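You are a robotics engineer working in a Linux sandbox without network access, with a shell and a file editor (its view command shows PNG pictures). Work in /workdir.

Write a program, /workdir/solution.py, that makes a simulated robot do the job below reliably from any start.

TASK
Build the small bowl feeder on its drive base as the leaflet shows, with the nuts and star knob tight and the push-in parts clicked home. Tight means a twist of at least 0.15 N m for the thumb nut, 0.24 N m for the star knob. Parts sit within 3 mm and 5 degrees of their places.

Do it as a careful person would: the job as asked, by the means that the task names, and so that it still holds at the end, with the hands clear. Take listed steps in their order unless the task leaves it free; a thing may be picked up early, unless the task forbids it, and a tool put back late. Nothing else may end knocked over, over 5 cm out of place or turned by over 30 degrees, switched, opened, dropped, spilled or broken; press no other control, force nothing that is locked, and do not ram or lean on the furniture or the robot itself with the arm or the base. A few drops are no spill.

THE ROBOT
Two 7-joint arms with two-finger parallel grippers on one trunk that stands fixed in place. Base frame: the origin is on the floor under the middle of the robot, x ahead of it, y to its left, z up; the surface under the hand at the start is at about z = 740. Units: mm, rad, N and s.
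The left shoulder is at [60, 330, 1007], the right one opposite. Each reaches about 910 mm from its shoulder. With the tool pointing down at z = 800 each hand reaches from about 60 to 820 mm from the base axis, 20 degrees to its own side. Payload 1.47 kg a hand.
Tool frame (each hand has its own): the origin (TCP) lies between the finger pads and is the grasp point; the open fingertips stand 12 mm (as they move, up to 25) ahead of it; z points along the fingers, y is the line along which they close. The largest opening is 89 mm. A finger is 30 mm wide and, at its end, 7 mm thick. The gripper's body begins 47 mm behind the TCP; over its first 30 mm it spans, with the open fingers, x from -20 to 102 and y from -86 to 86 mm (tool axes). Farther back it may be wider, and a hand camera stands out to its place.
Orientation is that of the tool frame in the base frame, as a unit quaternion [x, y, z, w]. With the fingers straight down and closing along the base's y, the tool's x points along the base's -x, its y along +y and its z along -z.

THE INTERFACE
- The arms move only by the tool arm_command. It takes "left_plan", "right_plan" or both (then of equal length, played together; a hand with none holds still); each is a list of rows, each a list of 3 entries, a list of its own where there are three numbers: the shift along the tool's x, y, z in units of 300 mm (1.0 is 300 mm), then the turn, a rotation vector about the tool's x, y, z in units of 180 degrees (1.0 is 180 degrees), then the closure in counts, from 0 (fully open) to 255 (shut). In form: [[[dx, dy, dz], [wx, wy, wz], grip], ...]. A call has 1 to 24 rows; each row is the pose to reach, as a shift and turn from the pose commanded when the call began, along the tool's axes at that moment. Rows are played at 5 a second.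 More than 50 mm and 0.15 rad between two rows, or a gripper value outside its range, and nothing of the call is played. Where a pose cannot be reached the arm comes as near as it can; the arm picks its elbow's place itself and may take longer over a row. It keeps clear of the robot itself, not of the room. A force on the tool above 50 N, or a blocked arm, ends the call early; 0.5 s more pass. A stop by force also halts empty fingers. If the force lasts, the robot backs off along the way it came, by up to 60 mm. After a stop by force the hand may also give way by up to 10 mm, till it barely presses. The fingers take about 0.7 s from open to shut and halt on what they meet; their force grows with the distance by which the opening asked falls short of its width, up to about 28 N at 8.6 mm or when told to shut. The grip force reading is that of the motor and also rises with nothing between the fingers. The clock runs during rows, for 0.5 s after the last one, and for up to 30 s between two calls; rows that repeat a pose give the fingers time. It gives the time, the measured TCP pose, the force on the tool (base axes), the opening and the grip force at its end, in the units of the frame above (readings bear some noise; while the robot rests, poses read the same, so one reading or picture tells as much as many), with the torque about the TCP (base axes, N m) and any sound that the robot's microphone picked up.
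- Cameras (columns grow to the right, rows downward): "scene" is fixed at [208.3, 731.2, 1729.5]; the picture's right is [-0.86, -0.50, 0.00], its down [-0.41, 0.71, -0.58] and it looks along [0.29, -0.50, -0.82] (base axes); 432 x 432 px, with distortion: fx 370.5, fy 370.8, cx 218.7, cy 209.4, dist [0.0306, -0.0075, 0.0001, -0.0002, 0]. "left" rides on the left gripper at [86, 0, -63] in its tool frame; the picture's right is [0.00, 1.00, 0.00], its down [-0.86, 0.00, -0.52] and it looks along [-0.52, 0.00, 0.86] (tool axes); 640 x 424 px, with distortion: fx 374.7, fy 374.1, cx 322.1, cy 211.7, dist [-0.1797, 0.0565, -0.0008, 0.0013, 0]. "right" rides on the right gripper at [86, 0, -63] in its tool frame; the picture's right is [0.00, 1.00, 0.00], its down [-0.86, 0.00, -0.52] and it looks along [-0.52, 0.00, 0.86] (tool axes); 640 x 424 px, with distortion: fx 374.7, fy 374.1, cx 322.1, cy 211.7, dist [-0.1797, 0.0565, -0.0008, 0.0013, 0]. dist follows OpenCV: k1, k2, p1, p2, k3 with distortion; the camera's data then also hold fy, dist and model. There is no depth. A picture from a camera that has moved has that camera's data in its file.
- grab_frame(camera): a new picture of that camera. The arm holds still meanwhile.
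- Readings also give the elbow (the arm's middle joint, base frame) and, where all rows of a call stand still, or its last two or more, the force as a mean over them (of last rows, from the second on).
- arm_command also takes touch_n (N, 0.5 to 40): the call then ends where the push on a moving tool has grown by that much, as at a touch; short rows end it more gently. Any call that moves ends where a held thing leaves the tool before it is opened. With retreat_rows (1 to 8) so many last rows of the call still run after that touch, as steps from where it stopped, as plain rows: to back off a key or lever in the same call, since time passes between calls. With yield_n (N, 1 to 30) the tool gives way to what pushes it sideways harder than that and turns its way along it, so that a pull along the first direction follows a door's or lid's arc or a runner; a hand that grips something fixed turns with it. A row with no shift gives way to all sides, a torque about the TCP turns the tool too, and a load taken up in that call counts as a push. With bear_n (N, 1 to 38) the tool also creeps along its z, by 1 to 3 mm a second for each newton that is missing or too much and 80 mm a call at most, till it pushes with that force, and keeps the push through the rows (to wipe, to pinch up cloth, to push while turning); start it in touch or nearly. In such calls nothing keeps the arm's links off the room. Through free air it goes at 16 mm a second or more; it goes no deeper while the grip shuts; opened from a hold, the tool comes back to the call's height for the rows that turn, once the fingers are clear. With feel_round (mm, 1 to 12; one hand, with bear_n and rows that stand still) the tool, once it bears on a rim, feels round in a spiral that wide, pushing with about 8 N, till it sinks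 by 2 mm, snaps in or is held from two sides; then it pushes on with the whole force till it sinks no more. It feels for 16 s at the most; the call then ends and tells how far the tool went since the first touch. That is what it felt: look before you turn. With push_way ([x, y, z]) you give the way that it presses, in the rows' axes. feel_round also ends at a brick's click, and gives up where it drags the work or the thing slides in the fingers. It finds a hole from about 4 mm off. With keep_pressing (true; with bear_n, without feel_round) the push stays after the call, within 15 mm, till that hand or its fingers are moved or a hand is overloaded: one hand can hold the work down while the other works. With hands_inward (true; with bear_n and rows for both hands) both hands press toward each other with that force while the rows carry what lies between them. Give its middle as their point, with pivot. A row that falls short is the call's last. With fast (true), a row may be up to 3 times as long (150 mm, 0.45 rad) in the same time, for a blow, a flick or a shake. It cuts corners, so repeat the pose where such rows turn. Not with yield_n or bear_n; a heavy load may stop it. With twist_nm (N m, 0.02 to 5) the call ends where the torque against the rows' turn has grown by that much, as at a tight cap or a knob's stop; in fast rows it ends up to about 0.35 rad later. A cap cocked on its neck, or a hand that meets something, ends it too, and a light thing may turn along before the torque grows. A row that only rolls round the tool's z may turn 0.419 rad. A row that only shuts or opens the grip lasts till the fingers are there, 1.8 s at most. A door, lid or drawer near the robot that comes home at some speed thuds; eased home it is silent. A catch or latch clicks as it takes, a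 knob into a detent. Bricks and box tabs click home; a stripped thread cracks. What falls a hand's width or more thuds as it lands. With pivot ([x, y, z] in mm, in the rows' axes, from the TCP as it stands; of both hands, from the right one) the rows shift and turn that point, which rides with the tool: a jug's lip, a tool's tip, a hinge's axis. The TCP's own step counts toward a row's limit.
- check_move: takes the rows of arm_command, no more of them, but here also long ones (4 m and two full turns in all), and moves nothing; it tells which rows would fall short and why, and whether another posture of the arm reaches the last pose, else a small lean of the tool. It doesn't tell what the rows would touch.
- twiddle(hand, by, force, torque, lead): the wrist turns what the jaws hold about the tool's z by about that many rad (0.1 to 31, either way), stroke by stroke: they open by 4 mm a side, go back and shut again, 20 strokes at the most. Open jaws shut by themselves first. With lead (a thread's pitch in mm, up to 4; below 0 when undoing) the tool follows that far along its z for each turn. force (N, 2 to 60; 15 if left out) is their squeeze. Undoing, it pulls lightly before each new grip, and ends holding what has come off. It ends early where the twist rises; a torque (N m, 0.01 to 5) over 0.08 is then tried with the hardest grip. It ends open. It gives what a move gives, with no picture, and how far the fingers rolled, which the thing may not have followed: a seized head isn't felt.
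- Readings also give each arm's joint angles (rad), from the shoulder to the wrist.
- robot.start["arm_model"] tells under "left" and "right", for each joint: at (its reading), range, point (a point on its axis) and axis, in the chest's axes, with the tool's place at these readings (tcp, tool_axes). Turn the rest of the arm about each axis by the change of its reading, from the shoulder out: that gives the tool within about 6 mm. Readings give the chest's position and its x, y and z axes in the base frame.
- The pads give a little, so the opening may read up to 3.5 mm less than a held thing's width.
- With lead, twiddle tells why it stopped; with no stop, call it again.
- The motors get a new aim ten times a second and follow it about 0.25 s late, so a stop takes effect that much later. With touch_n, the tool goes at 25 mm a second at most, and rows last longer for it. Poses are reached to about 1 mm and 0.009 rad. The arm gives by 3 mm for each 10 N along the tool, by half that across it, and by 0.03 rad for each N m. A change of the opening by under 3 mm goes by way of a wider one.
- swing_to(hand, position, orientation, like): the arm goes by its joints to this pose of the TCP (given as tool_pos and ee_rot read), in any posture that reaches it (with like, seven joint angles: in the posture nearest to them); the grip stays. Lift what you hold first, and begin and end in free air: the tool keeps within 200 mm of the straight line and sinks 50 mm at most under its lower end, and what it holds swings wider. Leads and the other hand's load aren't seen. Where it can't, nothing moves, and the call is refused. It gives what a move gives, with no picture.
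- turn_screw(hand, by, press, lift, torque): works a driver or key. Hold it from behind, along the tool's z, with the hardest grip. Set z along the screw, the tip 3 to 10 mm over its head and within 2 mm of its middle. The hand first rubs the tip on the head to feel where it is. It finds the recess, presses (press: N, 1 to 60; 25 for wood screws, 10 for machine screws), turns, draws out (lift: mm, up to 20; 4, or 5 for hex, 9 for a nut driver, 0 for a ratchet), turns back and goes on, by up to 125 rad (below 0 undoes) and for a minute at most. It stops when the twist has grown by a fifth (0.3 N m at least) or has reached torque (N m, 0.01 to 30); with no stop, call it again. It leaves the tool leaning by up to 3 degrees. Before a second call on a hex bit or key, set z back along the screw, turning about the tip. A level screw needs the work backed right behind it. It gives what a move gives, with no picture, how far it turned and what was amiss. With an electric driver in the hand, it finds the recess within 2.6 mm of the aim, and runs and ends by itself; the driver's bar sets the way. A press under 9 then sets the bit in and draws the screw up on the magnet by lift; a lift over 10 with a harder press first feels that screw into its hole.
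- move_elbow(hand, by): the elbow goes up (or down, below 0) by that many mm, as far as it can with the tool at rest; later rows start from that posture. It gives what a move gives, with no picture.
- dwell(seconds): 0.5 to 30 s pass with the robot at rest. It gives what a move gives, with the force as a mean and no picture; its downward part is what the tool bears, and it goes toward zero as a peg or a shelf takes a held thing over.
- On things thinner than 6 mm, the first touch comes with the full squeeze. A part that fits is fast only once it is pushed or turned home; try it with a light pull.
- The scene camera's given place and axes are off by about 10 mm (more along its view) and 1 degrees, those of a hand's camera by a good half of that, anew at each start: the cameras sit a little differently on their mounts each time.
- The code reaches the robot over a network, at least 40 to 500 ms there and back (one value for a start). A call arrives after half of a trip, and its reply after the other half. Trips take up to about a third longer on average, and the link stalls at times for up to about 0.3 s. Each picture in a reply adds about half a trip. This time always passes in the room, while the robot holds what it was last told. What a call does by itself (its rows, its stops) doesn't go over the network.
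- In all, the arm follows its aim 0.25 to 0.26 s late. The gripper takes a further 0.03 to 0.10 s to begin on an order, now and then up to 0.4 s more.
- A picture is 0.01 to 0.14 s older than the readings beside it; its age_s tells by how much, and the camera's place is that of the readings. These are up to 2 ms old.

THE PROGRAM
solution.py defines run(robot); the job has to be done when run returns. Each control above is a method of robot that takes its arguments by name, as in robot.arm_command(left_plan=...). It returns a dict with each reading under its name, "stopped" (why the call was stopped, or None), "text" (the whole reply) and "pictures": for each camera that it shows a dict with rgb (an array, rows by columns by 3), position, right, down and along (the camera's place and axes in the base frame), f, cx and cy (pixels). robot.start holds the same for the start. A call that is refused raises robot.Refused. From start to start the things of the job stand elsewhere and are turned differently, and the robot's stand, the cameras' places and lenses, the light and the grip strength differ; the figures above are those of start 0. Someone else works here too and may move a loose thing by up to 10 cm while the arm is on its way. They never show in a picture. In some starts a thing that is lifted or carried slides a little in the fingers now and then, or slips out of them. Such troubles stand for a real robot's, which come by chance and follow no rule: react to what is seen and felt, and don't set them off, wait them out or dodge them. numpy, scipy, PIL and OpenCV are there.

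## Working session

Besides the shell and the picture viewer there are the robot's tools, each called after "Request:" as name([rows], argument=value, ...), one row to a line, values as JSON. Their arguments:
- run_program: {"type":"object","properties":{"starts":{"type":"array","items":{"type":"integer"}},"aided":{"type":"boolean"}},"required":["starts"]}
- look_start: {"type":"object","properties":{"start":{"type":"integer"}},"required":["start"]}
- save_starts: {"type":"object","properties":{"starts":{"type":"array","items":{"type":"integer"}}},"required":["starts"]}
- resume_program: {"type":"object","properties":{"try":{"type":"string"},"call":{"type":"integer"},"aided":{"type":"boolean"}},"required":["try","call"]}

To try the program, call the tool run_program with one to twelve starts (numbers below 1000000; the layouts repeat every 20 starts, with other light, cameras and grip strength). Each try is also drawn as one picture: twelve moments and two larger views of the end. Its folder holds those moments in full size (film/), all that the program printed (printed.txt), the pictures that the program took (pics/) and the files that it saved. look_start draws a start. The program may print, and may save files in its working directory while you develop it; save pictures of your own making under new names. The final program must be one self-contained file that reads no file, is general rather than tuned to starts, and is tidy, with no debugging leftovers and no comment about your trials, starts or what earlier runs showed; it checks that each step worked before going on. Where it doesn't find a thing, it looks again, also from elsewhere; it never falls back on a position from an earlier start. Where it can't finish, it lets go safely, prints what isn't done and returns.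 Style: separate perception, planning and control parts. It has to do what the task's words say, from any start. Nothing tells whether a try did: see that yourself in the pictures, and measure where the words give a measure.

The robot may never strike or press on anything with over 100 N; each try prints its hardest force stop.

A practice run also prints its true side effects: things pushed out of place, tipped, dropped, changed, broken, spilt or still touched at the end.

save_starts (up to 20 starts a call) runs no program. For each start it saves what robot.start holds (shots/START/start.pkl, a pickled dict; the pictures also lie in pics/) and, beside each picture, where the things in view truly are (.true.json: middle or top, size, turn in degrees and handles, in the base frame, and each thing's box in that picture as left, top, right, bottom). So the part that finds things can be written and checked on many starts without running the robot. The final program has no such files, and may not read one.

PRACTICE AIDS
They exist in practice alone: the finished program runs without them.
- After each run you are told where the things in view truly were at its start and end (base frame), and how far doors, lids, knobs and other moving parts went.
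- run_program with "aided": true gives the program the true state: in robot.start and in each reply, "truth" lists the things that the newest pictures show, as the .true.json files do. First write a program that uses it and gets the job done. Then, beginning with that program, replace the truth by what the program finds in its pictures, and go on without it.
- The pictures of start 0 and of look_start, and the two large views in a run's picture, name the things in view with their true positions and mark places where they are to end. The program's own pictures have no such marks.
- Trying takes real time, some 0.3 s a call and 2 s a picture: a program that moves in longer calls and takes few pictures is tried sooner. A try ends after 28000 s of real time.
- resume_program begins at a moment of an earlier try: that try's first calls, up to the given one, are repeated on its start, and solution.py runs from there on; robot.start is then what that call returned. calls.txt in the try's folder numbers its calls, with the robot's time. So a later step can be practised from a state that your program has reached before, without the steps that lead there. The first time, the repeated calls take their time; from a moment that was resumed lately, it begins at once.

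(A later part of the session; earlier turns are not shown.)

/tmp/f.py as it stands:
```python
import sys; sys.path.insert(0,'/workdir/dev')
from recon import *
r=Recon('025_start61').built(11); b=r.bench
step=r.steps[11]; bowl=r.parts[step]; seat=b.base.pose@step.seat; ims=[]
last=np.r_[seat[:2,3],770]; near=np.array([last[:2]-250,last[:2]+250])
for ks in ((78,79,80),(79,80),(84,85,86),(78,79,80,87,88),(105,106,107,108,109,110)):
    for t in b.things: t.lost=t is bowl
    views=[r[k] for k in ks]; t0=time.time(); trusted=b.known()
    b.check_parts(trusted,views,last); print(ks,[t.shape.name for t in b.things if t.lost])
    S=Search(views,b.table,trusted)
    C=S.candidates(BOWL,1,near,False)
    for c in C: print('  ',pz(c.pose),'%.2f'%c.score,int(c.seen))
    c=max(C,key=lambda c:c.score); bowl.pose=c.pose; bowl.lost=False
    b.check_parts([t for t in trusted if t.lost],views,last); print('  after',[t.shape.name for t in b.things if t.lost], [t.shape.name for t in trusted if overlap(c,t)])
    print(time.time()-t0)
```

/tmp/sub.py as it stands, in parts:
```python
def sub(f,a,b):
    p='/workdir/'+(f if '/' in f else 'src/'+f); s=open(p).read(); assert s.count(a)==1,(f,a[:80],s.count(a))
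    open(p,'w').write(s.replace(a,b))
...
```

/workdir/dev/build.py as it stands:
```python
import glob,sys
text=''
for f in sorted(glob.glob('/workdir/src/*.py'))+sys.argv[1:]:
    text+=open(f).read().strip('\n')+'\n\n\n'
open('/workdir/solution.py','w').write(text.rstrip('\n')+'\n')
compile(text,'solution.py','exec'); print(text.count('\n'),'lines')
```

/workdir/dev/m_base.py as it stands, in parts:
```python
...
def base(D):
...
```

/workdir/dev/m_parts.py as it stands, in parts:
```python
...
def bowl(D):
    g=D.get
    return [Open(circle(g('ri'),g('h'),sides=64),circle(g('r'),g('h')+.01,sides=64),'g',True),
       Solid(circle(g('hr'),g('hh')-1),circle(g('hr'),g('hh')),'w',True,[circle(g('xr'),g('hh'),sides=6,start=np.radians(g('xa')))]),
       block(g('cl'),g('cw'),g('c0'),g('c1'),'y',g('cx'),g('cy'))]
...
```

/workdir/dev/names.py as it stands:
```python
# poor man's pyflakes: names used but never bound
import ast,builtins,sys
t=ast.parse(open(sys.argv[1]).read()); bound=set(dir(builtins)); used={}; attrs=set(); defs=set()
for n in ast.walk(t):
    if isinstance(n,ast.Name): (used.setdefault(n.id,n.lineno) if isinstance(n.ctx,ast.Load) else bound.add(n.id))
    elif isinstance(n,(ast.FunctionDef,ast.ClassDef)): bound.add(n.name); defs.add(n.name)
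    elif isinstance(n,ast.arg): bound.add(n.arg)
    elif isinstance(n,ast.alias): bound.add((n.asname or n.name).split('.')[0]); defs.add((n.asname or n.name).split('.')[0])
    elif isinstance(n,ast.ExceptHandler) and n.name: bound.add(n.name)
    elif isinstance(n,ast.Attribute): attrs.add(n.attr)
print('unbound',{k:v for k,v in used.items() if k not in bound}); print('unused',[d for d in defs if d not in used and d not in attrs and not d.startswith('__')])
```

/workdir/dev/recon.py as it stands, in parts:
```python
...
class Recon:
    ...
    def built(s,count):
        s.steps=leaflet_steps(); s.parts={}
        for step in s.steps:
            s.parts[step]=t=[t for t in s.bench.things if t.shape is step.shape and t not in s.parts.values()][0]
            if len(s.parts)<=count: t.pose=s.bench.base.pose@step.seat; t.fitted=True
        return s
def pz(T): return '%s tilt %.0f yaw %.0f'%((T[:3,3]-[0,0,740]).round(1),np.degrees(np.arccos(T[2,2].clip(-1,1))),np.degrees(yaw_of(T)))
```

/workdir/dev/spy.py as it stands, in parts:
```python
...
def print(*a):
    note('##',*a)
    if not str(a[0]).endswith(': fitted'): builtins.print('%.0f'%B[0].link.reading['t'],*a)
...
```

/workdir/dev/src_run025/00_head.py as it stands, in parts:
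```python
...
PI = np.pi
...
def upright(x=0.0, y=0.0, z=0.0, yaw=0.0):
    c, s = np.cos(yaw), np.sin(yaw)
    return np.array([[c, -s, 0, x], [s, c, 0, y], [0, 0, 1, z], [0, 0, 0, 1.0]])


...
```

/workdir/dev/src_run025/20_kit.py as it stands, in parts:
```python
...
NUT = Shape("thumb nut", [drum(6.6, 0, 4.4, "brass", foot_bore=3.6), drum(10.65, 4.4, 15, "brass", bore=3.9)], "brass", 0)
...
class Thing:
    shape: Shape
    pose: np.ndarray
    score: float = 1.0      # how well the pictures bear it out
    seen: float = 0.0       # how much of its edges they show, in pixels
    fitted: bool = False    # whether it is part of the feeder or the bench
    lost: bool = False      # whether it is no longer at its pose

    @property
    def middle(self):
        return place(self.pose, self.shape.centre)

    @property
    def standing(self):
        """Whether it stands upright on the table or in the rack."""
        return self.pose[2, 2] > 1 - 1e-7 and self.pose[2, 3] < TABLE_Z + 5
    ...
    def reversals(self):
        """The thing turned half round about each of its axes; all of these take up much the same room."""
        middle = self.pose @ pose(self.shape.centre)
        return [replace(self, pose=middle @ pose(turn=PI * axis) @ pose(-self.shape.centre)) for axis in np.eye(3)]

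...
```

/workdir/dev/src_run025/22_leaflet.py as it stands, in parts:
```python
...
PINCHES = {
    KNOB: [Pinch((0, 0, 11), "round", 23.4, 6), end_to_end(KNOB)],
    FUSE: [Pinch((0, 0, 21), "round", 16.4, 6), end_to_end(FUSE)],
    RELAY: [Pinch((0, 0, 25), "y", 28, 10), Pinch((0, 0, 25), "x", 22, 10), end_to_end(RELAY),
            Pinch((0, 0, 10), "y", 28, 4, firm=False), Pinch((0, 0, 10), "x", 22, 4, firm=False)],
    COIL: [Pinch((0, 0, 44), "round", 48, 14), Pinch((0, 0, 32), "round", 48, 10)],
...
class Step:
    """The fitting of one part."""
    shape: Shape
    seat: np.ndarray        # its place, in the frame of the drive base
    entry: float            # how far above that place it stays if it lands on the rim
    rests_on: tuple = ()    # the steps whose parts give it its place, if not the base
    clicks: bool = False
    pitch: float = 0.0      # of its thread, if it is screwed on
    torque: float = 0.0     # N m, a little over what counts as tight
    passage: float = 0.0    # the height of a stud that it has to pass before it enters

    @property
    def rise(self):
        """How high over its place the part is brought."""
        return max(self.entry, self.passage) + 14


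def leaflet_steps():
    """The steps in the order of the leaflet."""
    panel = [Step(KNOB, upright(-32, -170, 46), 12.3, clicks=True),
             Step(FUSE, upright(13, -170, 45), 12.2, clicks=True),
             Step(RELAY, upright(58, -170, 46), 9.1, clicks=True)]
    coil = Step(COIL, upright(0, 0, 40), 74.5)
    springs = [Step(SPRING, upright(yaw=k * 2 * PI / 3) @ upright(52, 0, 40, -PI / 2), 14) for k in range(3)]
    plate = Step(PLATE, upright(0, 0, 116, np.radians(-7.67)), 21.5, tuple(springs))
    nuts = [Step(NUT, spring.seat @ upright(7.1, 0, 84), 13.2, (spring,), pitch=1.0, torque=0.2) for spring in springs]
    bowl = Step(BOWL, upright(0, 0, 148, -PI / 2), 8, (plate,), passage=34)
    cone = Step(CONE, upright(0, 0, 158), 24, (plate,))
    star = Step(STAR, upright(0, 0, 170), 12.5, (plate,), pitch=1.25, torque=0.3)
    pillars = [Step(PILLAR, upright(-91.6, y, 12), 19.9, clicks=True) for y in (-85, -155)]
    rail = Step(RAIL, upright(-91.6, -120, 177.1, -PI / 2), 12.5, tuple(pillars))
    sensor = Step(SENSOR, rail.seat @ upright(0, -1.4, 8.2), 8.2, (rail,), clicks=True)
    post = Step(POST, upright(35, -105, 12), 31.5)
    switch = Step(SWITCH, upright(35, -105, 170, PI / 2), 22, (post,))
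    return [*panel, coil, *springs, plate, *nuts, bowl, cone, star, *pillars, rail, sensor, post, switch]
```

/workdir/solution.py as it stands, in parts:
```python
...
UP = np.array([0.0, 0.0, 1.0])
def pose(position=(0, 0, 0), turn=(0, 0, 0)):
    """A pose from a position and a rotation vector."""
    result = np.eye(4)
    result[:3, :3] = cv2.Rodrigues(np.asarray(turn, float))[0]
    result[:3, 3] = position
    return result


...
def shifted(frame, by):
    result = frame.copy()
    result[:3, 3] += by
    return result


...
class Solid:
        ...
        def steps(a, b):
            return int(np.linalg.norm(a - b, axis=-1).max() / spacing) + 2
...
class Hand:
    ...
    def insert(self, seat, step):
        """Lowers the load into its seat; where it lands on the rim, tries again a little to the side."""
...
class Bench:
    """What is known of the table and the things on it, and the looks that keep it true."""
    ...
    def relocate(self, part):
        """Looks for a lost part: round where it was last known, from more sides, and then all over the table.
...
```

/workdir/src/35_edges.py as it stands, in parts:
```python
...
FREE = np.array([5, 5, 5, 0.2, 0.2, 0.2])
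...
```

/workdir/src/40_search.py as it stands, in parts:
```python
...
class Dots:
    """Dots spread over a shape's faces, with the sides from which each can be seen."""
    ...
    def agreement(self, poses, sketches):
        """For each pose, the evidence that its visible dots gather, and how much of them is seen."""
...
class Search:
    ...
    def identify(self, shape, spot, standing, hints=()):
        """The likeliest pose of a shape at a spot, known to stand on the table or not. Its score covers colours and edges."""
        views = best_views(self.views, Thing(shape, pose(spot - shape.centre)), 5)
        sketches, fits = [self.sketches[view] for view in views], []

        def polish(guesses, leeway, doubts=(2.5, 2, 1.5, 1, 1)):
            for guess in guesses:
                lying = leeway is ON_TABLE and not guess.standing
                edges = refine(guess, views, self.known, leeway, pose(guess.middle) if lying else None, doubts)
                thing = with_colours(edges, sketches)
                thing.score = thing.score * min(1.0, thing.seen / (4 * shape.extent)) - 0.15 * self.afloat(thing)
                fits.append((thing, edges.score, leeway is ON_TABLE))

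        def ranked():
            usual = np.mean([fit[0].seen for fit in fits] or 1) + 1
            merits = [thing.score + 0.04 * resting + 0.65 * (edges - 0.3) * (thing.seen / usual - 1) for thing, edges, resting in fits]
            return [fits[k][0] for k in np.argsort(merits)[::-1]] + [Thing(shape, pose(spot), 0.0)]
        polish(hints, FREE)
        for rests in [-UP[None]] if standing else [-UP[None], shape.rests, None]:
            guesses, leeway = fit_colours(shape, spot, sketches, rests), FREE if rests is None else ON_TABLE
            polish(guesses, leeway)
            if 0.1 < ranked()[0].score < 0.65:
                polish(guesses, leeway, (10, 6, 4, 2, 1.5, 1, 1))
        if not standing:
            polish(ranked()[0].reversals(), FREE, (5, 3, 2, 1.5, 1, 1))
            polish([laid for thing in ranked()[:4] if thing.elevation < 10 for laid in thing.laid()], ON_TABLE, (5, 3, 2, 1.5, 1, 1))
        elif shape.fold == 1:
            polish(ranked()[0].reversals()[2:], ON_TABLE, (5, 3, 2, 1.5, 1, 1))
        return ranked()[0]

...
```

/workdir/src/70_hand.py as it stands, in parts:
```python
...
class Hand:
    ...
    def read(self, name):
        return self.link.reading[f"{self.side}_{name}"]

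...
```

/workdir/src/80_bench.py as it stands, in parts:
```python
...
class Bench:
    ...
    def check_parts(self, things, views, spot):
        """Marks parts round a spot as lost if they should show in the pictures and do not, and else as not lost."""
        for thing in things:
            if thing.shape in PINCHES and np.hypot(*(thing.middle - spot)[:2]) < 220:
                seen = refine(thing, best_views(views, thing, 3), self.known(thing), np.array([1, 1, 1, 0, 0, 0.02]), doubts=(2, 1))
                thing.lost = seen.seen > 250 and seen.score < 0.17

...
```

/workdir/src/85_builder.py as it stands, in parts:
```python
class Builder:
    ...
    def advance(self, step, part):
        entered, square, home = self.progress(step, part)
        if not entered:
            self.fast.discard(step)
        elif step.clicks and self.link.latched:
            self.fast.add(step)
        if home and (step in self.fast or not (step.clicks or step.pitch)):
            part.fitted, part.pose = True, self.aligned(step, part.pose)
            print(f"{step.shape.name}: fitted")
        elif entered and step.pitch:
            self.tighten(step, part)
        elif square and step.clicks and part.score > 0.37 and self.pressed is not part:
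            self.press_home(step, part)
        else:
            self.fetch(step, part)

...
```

```bash
cd /workdir; cat dev/sub.py; python - <<'E'
exec(open('/workdir/dev/sub.py').read())
sub('40_search','''            polish(ranked()[0].reversals(), FREE, (5, 3, 2, 1.5, 1, 1))
''','''            spun = ranked()[0].pose @ [upright(yaw=yaw) for yaw in np.arange(72) * PI / 36]
            best_spun = Thing(shape, spun[Dots(shape).agreement(spun, sketches)[0].argmax()])
            polish(ranked()[0].reversals() + [best_spun] * (shape.fold == 1), FREE, (5, 3, 2, 1.5, 1, 1))
''')
E
git diff --stat 2>/dev/null | tail -1; grep -n "best_spun" src/40_search.py; python dev/build.py dev/spy.py; head -20 dev/off.py; OMP_NUM_THREADS=1 python /tmp/f.py
```

```text
def sub(f,a,b):
    p='/workdir/'+(f if '/' in f else 'src/'+f); s=open(p).read(); assert s.count(a)==1,(f,a[:80],s.count(a))
    open(p,'w').write(s.replace(a,b))
def between(f,a,z,b):
    p='/workdir/'+(f if '/' in f else 'src/'+f); s=open(p).read(); assert s.count(a)==1,(f,a,s.count(a))
    i=s.index(a); j=s.index(z,i+1) if z else len(s)
    open(p,'w').write(s[:i]+b+s[j:])
2350 lines
from lib import *
NAMES={'fuse carrier':FUSE,'plug-in relay':RELAY,'leaf spring pack':SPRING}
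for s in [*LOOSE,PILLAR,POST]: NAMES[s.name]=s
def loadpic(f):
    p=json.load(open(f+'.json')); p['rgb']=cv2.imread(f+'.png')[:,:,::-1].copy(); return p
def loadviews(d):
    log=json.load(open(d+'/log.json'))
    fs=[f[:-4] for f in sorted(glob.glob(d+'/pics/*.png')) if not os.path.basename(f).startswith('000')]
    cams={'left':Camera(),'right':Camera()}; out=[]; truth={}
    for f,l in zip(fs,log):
        v=View(loadpic(f),cams[l['hand']],pose(l[l['hand']+'_tool_pos'],Rotation.from_quat(l[l['hand']+'_ee_rot']).as_rotvec()),l[l['hand']+'_gripper_width']); v.tag=l['tag']; v.hand=l['hand']; v.log=l; out.append(v)
        for t in l['truth'] or []: truth[(t['name'],tuple(t['centre']))]=t
    return out,cams,list(truth.values())
def sheet(ims,cols,path,scale=1):
    ims=[cv2.resize(i,None,fx=scale,fy=scale,interpolation=cv2.INTER_CUBIC if scale>1 else cv2.INTER_AREA) for i in ims]
    h=max(i.shape[0] for i in ims); w=max(i.shape[1] for i in ims)
    ims=[cv2.copyMakeBorder(i,0,h-i.shape[0],0,w-i.shape[1],cv2.BORDER_CONSTANT) for i in ims]
    while len(ims)%cols: ims.append(np.zeros_like(ims[0]))
    cv2.imwrite(path,np.vstack([np.hstack(ims[r:r+cols]) for r in range(0,len(ims),cols)])[:,:,::-1])
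def overlay(v,things,s=1,crop=None,size=300,others=None):
(78, 79, 80) ['armature plate', 'feeder bowl', 'spring pack', 'spring pack', 'spring pack', 'thumb nut', 'thumb nut']
   [ 646.7 -267.8   78.9] tilt 90 yaw 18 0.29 438
   [570.2   7.2 158.4] tilt 25 yaw 64 0.41 6901
   [660.6 -59.7  78.9] tilt 90 yaw 126 0.27 1335
   [244.9  53.9  78.9] tilt 90 yaw -133 0.11 954
   [668.   38.   78.5] tilt 84 yaw -66 0.16 2877
  after [] []
16.38747215270996
(79, 80) ['armature plate', 'feeder bowl', 'spring pack', 'spring pack', 'thumb nut', 'thumb nut']
   [667.3 -64.4  78.9] tilt 90 yaw 122 0.27 1416
   [573.6   8.9 158.8] tilt 26 yaw -60 0.36 5892
   [250.9  50.5  78.9] tilt 90 yaw -133 0.13 518
   [621.9  90.4  78.9] tilt 90 yaw 58 0.24 2408
  after [] []
11.526373147964478
(84, 85, 86) ['armature plate', 'feeder bowl', 'magnet coil', 'spring pack', 'spring pack', 'thumb nut', 'thumb nut', 'thumb nut']
   [569.9  10.1 159.4] tilt 18 yaw -60 0.53 8175
   [ 545.9 -116.1   77.8] tilt 80 yaw 15 0.25 2714
   [ 529.1 -211.    51.8] tilt 56 yaw 134 0.28 1649
   [637.7 164.3  64.8] tilt 71 yaw 168 0.20 1851
  after [] []
15.428122758865356
(78, 79, 80, 87, 88) ['armature plate', 'feeder bowl', 'spring pack', 'spring pack', 'spring pack', 'thumb nut', 'thumb nut']
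   [594.4 -22.7  78.9] tilt 90 yaw 122 0.24 4646
   [ 575.6 -270.1   50.5] tilt 50 yaw -94 0.16 979
   [240.1  42.2  78.9] tilt 90 yaw -143 0.13 1082
   [702.6 -36.3  78.6] tilt 85 yaw -74 0.16 3599
  after ['armature plate', 'spring pack', 'spring pack', 'thumb nut', 'thumb nut'] ['drive base', 'armature plate', 'magnet coil', 'spring pack', 'thumb nut']
19.89690852165222
(105, 106, 107, 108, 109, 110) ['armature plate', 'feeder bowl', 'magnet coil', 'spring pack', 'spring pack', 'spring pack', 'thumb nut', 'thumb nut', 'thumb nut']
   [580.  291.8  78.9] tilt 90 yaw -40 0.25 390
   [570.5  10.3 159.5] tilt 18 yaw 117 0.39 14511
   [866.7   8.2  -0. ] tilt 0 yaw 120 0.10 1332
   [ 858.4 -317.    78.9] tilt 90 yaw 157 0.08 335
   [ 601.7 -114.6   68.8] tilt 71 yaw 9 0.25 6810
  after ['spring pack'] []
22.60379719734192Traceback (most recent call last):
  File "<stdin>", line 2, in <module>
  File "<string>", line 2, in sub
FileNotFoundError: [Errno 2] No such file or directory: '/workdir/src/40_search'
```

```bash
cd /workdir; python - <<'E'
exec(open('/workdir/dev/sub.py').read())
sub('40_search.py','''            polish(ranked()[0].reversals(), FREE, (5, 3, 2, 1.5, 1, 1))
''','''            spun = ranked()[0].pose @ [upright(yaw=yaw) for yaw in np.arange(72) * PI / 36]
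            best_spun = Thing(shape, spun[Dots(shape).agreement(spun, sketches)[0].argmax()])
            polish(ranked()[0].reversals() + [best_spun] * (shape.fold == 1), FREE, (5, 3, 2, 1.5, 1, 1))
''')
E
grep -n "best_spun" src/40_search.py; python dev/build.py dev/spy.py; OMP_NUM_THREADS=1 python /tmp/f.py
```

```text
199:            best_spun = Thing(shape, spun[Dots(shape).agreement(spun, sketches)[0].argmax()])
200:            polish(ranked()[0].reversals() + [best_spun] * (shape.fold == 1), FREE, (5, 3, 2, 1.5, 1, 1))
2352 lines
(78, 79, 80) ['armature plate', 'feeder bowl', 'spring pack', 'spring pack', 'spring pack', 'thumb nut', 'thumb nut']
   [ 646.7 -267.8   78.9] tilt 90 yaw 18 0.29 438
   [569.2   7.1 158.3] tilt 24 yaw -57 0.47 7314
   [660.6 -59.7  78.9] tilt 90 yaw 126 0.27 1335
   [244.9  53.9  78.9] tilt 90 yaw -133 0.11 954
   [668.   38.   78.5] tilt 84 yaw -66 0.16 2877
  after [] []
13.206095218658447
(79, 80) ['armature plate', 'feeder bowl', 'spring pack', 'spring pack', 'thumb nut', 'thumb nut']
   [667.3 -64.4  78.9] tilt 90 yaw 122 0.27 1416
   [572.5   8.6 158.9] tilt 26 yaw -60 0.38 5780
   [250.9  50.5  78.9] tilt 90 yaw -133 0.13 518
   [621.9  90.4  78.9] tilt 90 yaw 58 0.24 2408
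  after [] []
13.834286212921143
(84, 85, 86) ['armature plate', 'feeder bowl', 'magnet coil', 'spring pack', 'spring pack', 'thumb nut', 'thumb nut', 'thumb nut']
   [569.9  10.1 159.4] tilt 18 yaw -60 0.53 8175
   [ 545.9 -116.1   77.8] tilt 80 yaw 15 0.25 2714
   [ 529.5 -207.1   53.5] tilt 57 yaw 104 0.29 1681
   [637.7 164.3  64.8] tilt 71 yaw 168 0.20 1851
  after [] []
18.120802879333496
(78, 79, 80, 87, 88) ['armature plate', 'feeder bowl', 'spring pack', 'spring pack', 'spring pack', 'thumb nut', 'thumb nut']
   [594.4 -22.7  78.9] tilt 90 yaw 122 0.24 4646
   [ 575.6 -270.8   49.8] tilt 50 yaw -106 0.16 951
   [240.2  41.2  78.9] tilt 90 yaw -143 0.13 1078
   [702.6 -36.3  78.6] tilt 85 yaw -74 0.16 3599
  after ['armature plate', 'spring pack', 'spring pack', 'thumb nut', 'thumb nut'] ['drive base', 'armature plate', 'magnet coil', 'spring pack', 'thumb nut']
22.392536163330078
(105, 106, 107, 108, 109, 110) ['armature plate', 'feeder bowl', 'magnet coil', 'spring pack', 'spring pack', 'spring pack', 'thumb nut', 'thumb nut', 'thumb nut']
   [580.  291.8  78.9] tilt 90 yaw -40 0.25 390
   [570.7  10.4 160. ] tilt 19 yaw -59 0.42 15523
   [881.3   8.8   0. ] tilt 0 yaw 123 0.11 1072
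   [ 858.4 -317.    78.9] tilt 90 yaw 157 0.08 335
   [ 601.7 -114.6   68.8] tilt 71 yaw 9 0.25 6810
  after ['spring pack'] []
30.184800148010254
```

```bash
cd /workdir; python - <<'E'
exec(open('/workdir/dev/sub.py').read())
sub('20_kit.py','''    lost: bool = False      # whether it is no longer at its pose
''','''    captive: bool = False   # whether a tight thread keeps it in its place
    lost: bool = False      # whether it is no longer at its pose
''')
sub('22_leaflet.py','''    passage: float = 0.0 ''','''    secures: tuple = ()     # the steps whose parts it holds down once it is tight
    passage: float = 0.0 ''')
sub('22_leaflet.py','''    nuts = [Step(NUT, spring.seat @ upright(7.1, 0, 84), 13.2, (spring,), pitch=1.0, torque=0.2) for spring in springs]
''','''    nuts = [Step(NUT, spring.seat @ upright(7.1, 0, 84), 13.2, (spring,), pitch=1.0, torque=0.2, secures=(coil, spring, plate))
            for spring in springs]
''')
sub('22_leaflet.py','''pitch=1.25, torque=0.3)''','''pitch=1.25, torque=0.3, secures=(bowl, cone))''')
sub('85_builder.py','''            print(f"{step.shape.name}: fitted")
''','''            for held in (step, *step.secures) if step.secures else ():
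                self.parts[held].captive = True
            print(f"{step.shape.name}: fitted")
''')
sub('80_bench.py','''            if thing.shape in PINCHES and np.hypot''','''            if thing.shape in PINCHES and not thing.captive and np.hypot''')
E
grep -n "Thing(" src/*.py | grep -v "^src/20" | grep -E "True|False" ; python dev/build.py dev/spy.py; OMP_NUM_THREADS=1 python /tmp/b.py; cat dev/fake.py | head -80
```

```text
src/80_bench.py:121:        self.things += [Thing(shape, upright(*self.table.mean(0), TABLE_Z), lost=True) for shape in missing]
2357 lines
024_start36 
023_start57 relay 14/2.2+0/0.0
024_start58 
024_start59 
024_start60 
024_start45 
023_start49 
024_start51 
023_start52 
022_start53 
023_start54 switch 7/3.6+1/0.0
023_start55 rail 8/3.5+0/0.0
023_start21 
023_start22 
024_start23 
024_start24 
024_start26 
024_start27 fuse 11/3.7+0/0.0
024_start28 pack 5/0.3+1/0.0
024_start30 
from off import *
class Fake:
    def __init__(s,n):
        s.start=pickle.load(open('/workdir/shots/%d/start.pkl'%(n%20),'rb'))
def builder(n,things,table):
    b=Builder(Fake(n)); b.link.reading=dict(b.link.reading)
    for h in b.hands.values():
        b.link.reading[h.side+'_tool_pos']=h.arm.waiting[:3,3]; b.link.reading[h.side+'_ee_rot']=Rotation.from_matrix(h.arm.waiting[:3,:3]).as_quat()
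    b.bench.things=things; b.bench.table=table; b.bench.base=[t for t in things if t.shape is BASE][0]
    for step in b.steps:
        c=[t for t in things if t.shape is step.shape and t.fitted and distance(t.pose,b.bench.base.pose@step.seat)<8]
        if c: b.parts[step]=c[0]
    return b
def from_run(name,pic=None):
    m=pickle.load(open('/workdir/runs/%s/meta.pkl'%name,'rb'))[-1 if pic is None else pic-1]
    return builder(int(name.split('start')[1]),[Thing(BYNAME[a],p,fitted=c) for a,p,c,d in m['things'] if a in BYNAME],m['table'])
def lean(T): return round(np.degrees(np.arccos(-T[2,2].clip(-1,1)))*np.sign(-T[2,0] or 1))
def show(b,step,part):
    t0=time.time()
    p,s=b.choose(step,part)
    if p: return '%s cost %.1f grip %.1f lean %d skew %d %s %.1fs'%('seat' if s else 'table',p.cost,p.grasp.cost,lean(p.pick),np.degrees(np.arcsin(p.pick[2,1])),b.hands[p.arm].side[0],time.time()-t0)
    return 'NONE %.1fs'%(time.time()-t0)
```

```bash
cd /workdir; cat > /tmp/g.py <<'E'
import sys; sys.path.insert(0,'/workdir/dev')
from recon import *
r=Recon('025_start61').built(11); b=r.bench
step=r.steps[11]; bowl=r.parts[step]; seat=b.base.pose@step.seat
for s in r.steps[:11]:
    for h in (s,*s.secures) if s.secures else (): r.parts[h].captive=True
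bowl.pose=shifted(seat,30*UP); bowl.lost=True
nxt=iter([(78,79,80),(84,85,86),(105,106,107)])
def la(target,span,*a,**k):
    print('looks_at',np.round(target),span); return [r[k] for k in next(nxt)]
b.looks_at=la
Bench.relocate(b,bowl) if not hasattr(Bench.relocate,'__wrapped__') else None
print(pz(bowl.pose),bowl.score,bowl.lost,[t.shape.name for t in b.things if t.lost])
E
python dev/build.py; python dev/names.py solution.py; head -5 dev/lib.py; OMP_NUM_THREADS=1 python /tmp/g.py; sed -n 30,75p src/55_clearance.py
```

```text
2285 lines
unbound {}
unused ['run']
import glob, sys, json, pickle, os, time
sys.path.insert(0,'/workdir/dev')
for _f in sorted(glob.glob('/workdir/src/*.py')): exec(compile(open(_f).read(),_f,'exec'))
np.set_printoptions(precision=2,suppress=True,linewidth=200)
looks_at [578.   6. 861.] 340
looks_at [559.   9. 920.] 298.8677525788869
looks_at [578.   6. 861.] 400

def box_gaps(points, opening):
    """How near points in the tool's frame come to each of the hand's boxes, up to where it ceases to matter."""
    return box_distances(points[points[:, 2] < fingertip(opening) + 8], opening).min(1, initial=AMPLE_GAP)


class Obstacles:
    """The surfaces that a hand has to keep off, as points and as a map of heights.

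    A lost thing may still be where it was last known, so it stays on the map."""
    CELL, CORNER, CELLS = 4.0, np.array([0.0, -900.0]), np.array([300, 450])
    CUBE, LINK_RADIUS = 16.0, 46.0

    def __init__(self, things):
        skins = {thing: place(thing.pose, thing.shape.skin) for thing in things}
        self.points = np.vstack([skin for thing, skin in skins.items() if not thing.lost] + [np.zeros((1, 3))])
        self.maps = {0: np.full(self.CELLS, TABLE_Z, np.float32)}
        for skin in skins.values():
            np.maximum.at(self.maps[0], self.cells(skin), skin[:, 2])

    def cells(self, points):
        return tuple(np.moveaxis(((points[..., :2] - self.CORNER) / self.CELL).clip(0, self.CELLS - 1).astype(int), -1, 0))

    def height(self, points, within):
        """The height of the tallest thing within a distance of each point."""
        if within not in self.maps:
            size = 2 * round(within / self.CELL) + 1
            self.maps[within] = cv2.dilate(self.maps[0], cv2.getStructuringElement(cv2.MORPH_ELLIPSE, (size, size)))
        return self.maps[within][self.cells(points)]

    @cached_property
    def cubes(self):
        """The middles of the cubes of the room that hold points, and the number of each point's cube."""
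        cubes = self.points // self.CUBE
        _, firsts, numbers = np.unique(cubes @ [1, 1e3, 1e6], return_index=True, return_inverse=True)
        return (cubes[firsts] + 0.5) * self.CUBE, numbers

    def gaps(self, tool, opening):
        (middles, numbers), into = self.cubes, inverse(tool)
        near = box_distances(place(into, middles), opening).min(0) < AMPLE_GAP + self.CUBE * np.sqrt(0.75)
        return box_gaps(place(into, self.points[near[numbers]]), opening)

    @cached_property
    def tree(self):
        return KDTree(self.points[::2], balanced_tree=False)
Traceback (most recent call last):
  File "/tmp/g.py", line 12, in <module>
    Bench.relocate(b,bowl) if not hasattr(Bench.relocate,'__wrapped__') else None
    ~~~~~~~~~~~~~~^^^^^^^^
  File "/workdir/src/80_bench.py", line 139, in relocate
    views += looks()
             ~~~~~^^
  File "/workdir/src/80_bench.py", line 59, in overview
    self.travel(hand, pointing_down([510, y * hand.arm.side, 1080], facing * hand.arm.side * PI / 2))
                                              ^^^^^^^^
AttributeError: 'NoneType' object has no attribute 'arm'
```

```bash
cd /workdir; sed -i 's/nxt=iter(\[(78,79,80),(84,85,86),(105,106,107)\])/nxt=iter([(84,85,86),(105,107,109),(106,108)])/' /tmp/g.py; OMP_NUM_THREADS=1 python /tmp/g.py
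```

```text
looks_at [578.   6. 861.] 340
looks_at [564.  16. 925.] 298.8677525788869
[570.6  10.2 159.5] tilt 17 yaw -60 0.527972234127578 False []
```

```bash
cd /workdir; python dev/build.py; python dev/names.py solution.py; cp solution.py dev/solution_run026.py; rm -rf dev/src_run026; cp -r src dev/src_run026; grep -n "spy\|pickle\|open(" solution.py; df -h /workdir | tail -1; du -sh runs
```

```text
2285 lines
unbound {}
unused ['run']
/dev/vda        252G  2.2G   79G   3% /
617M	runs
```

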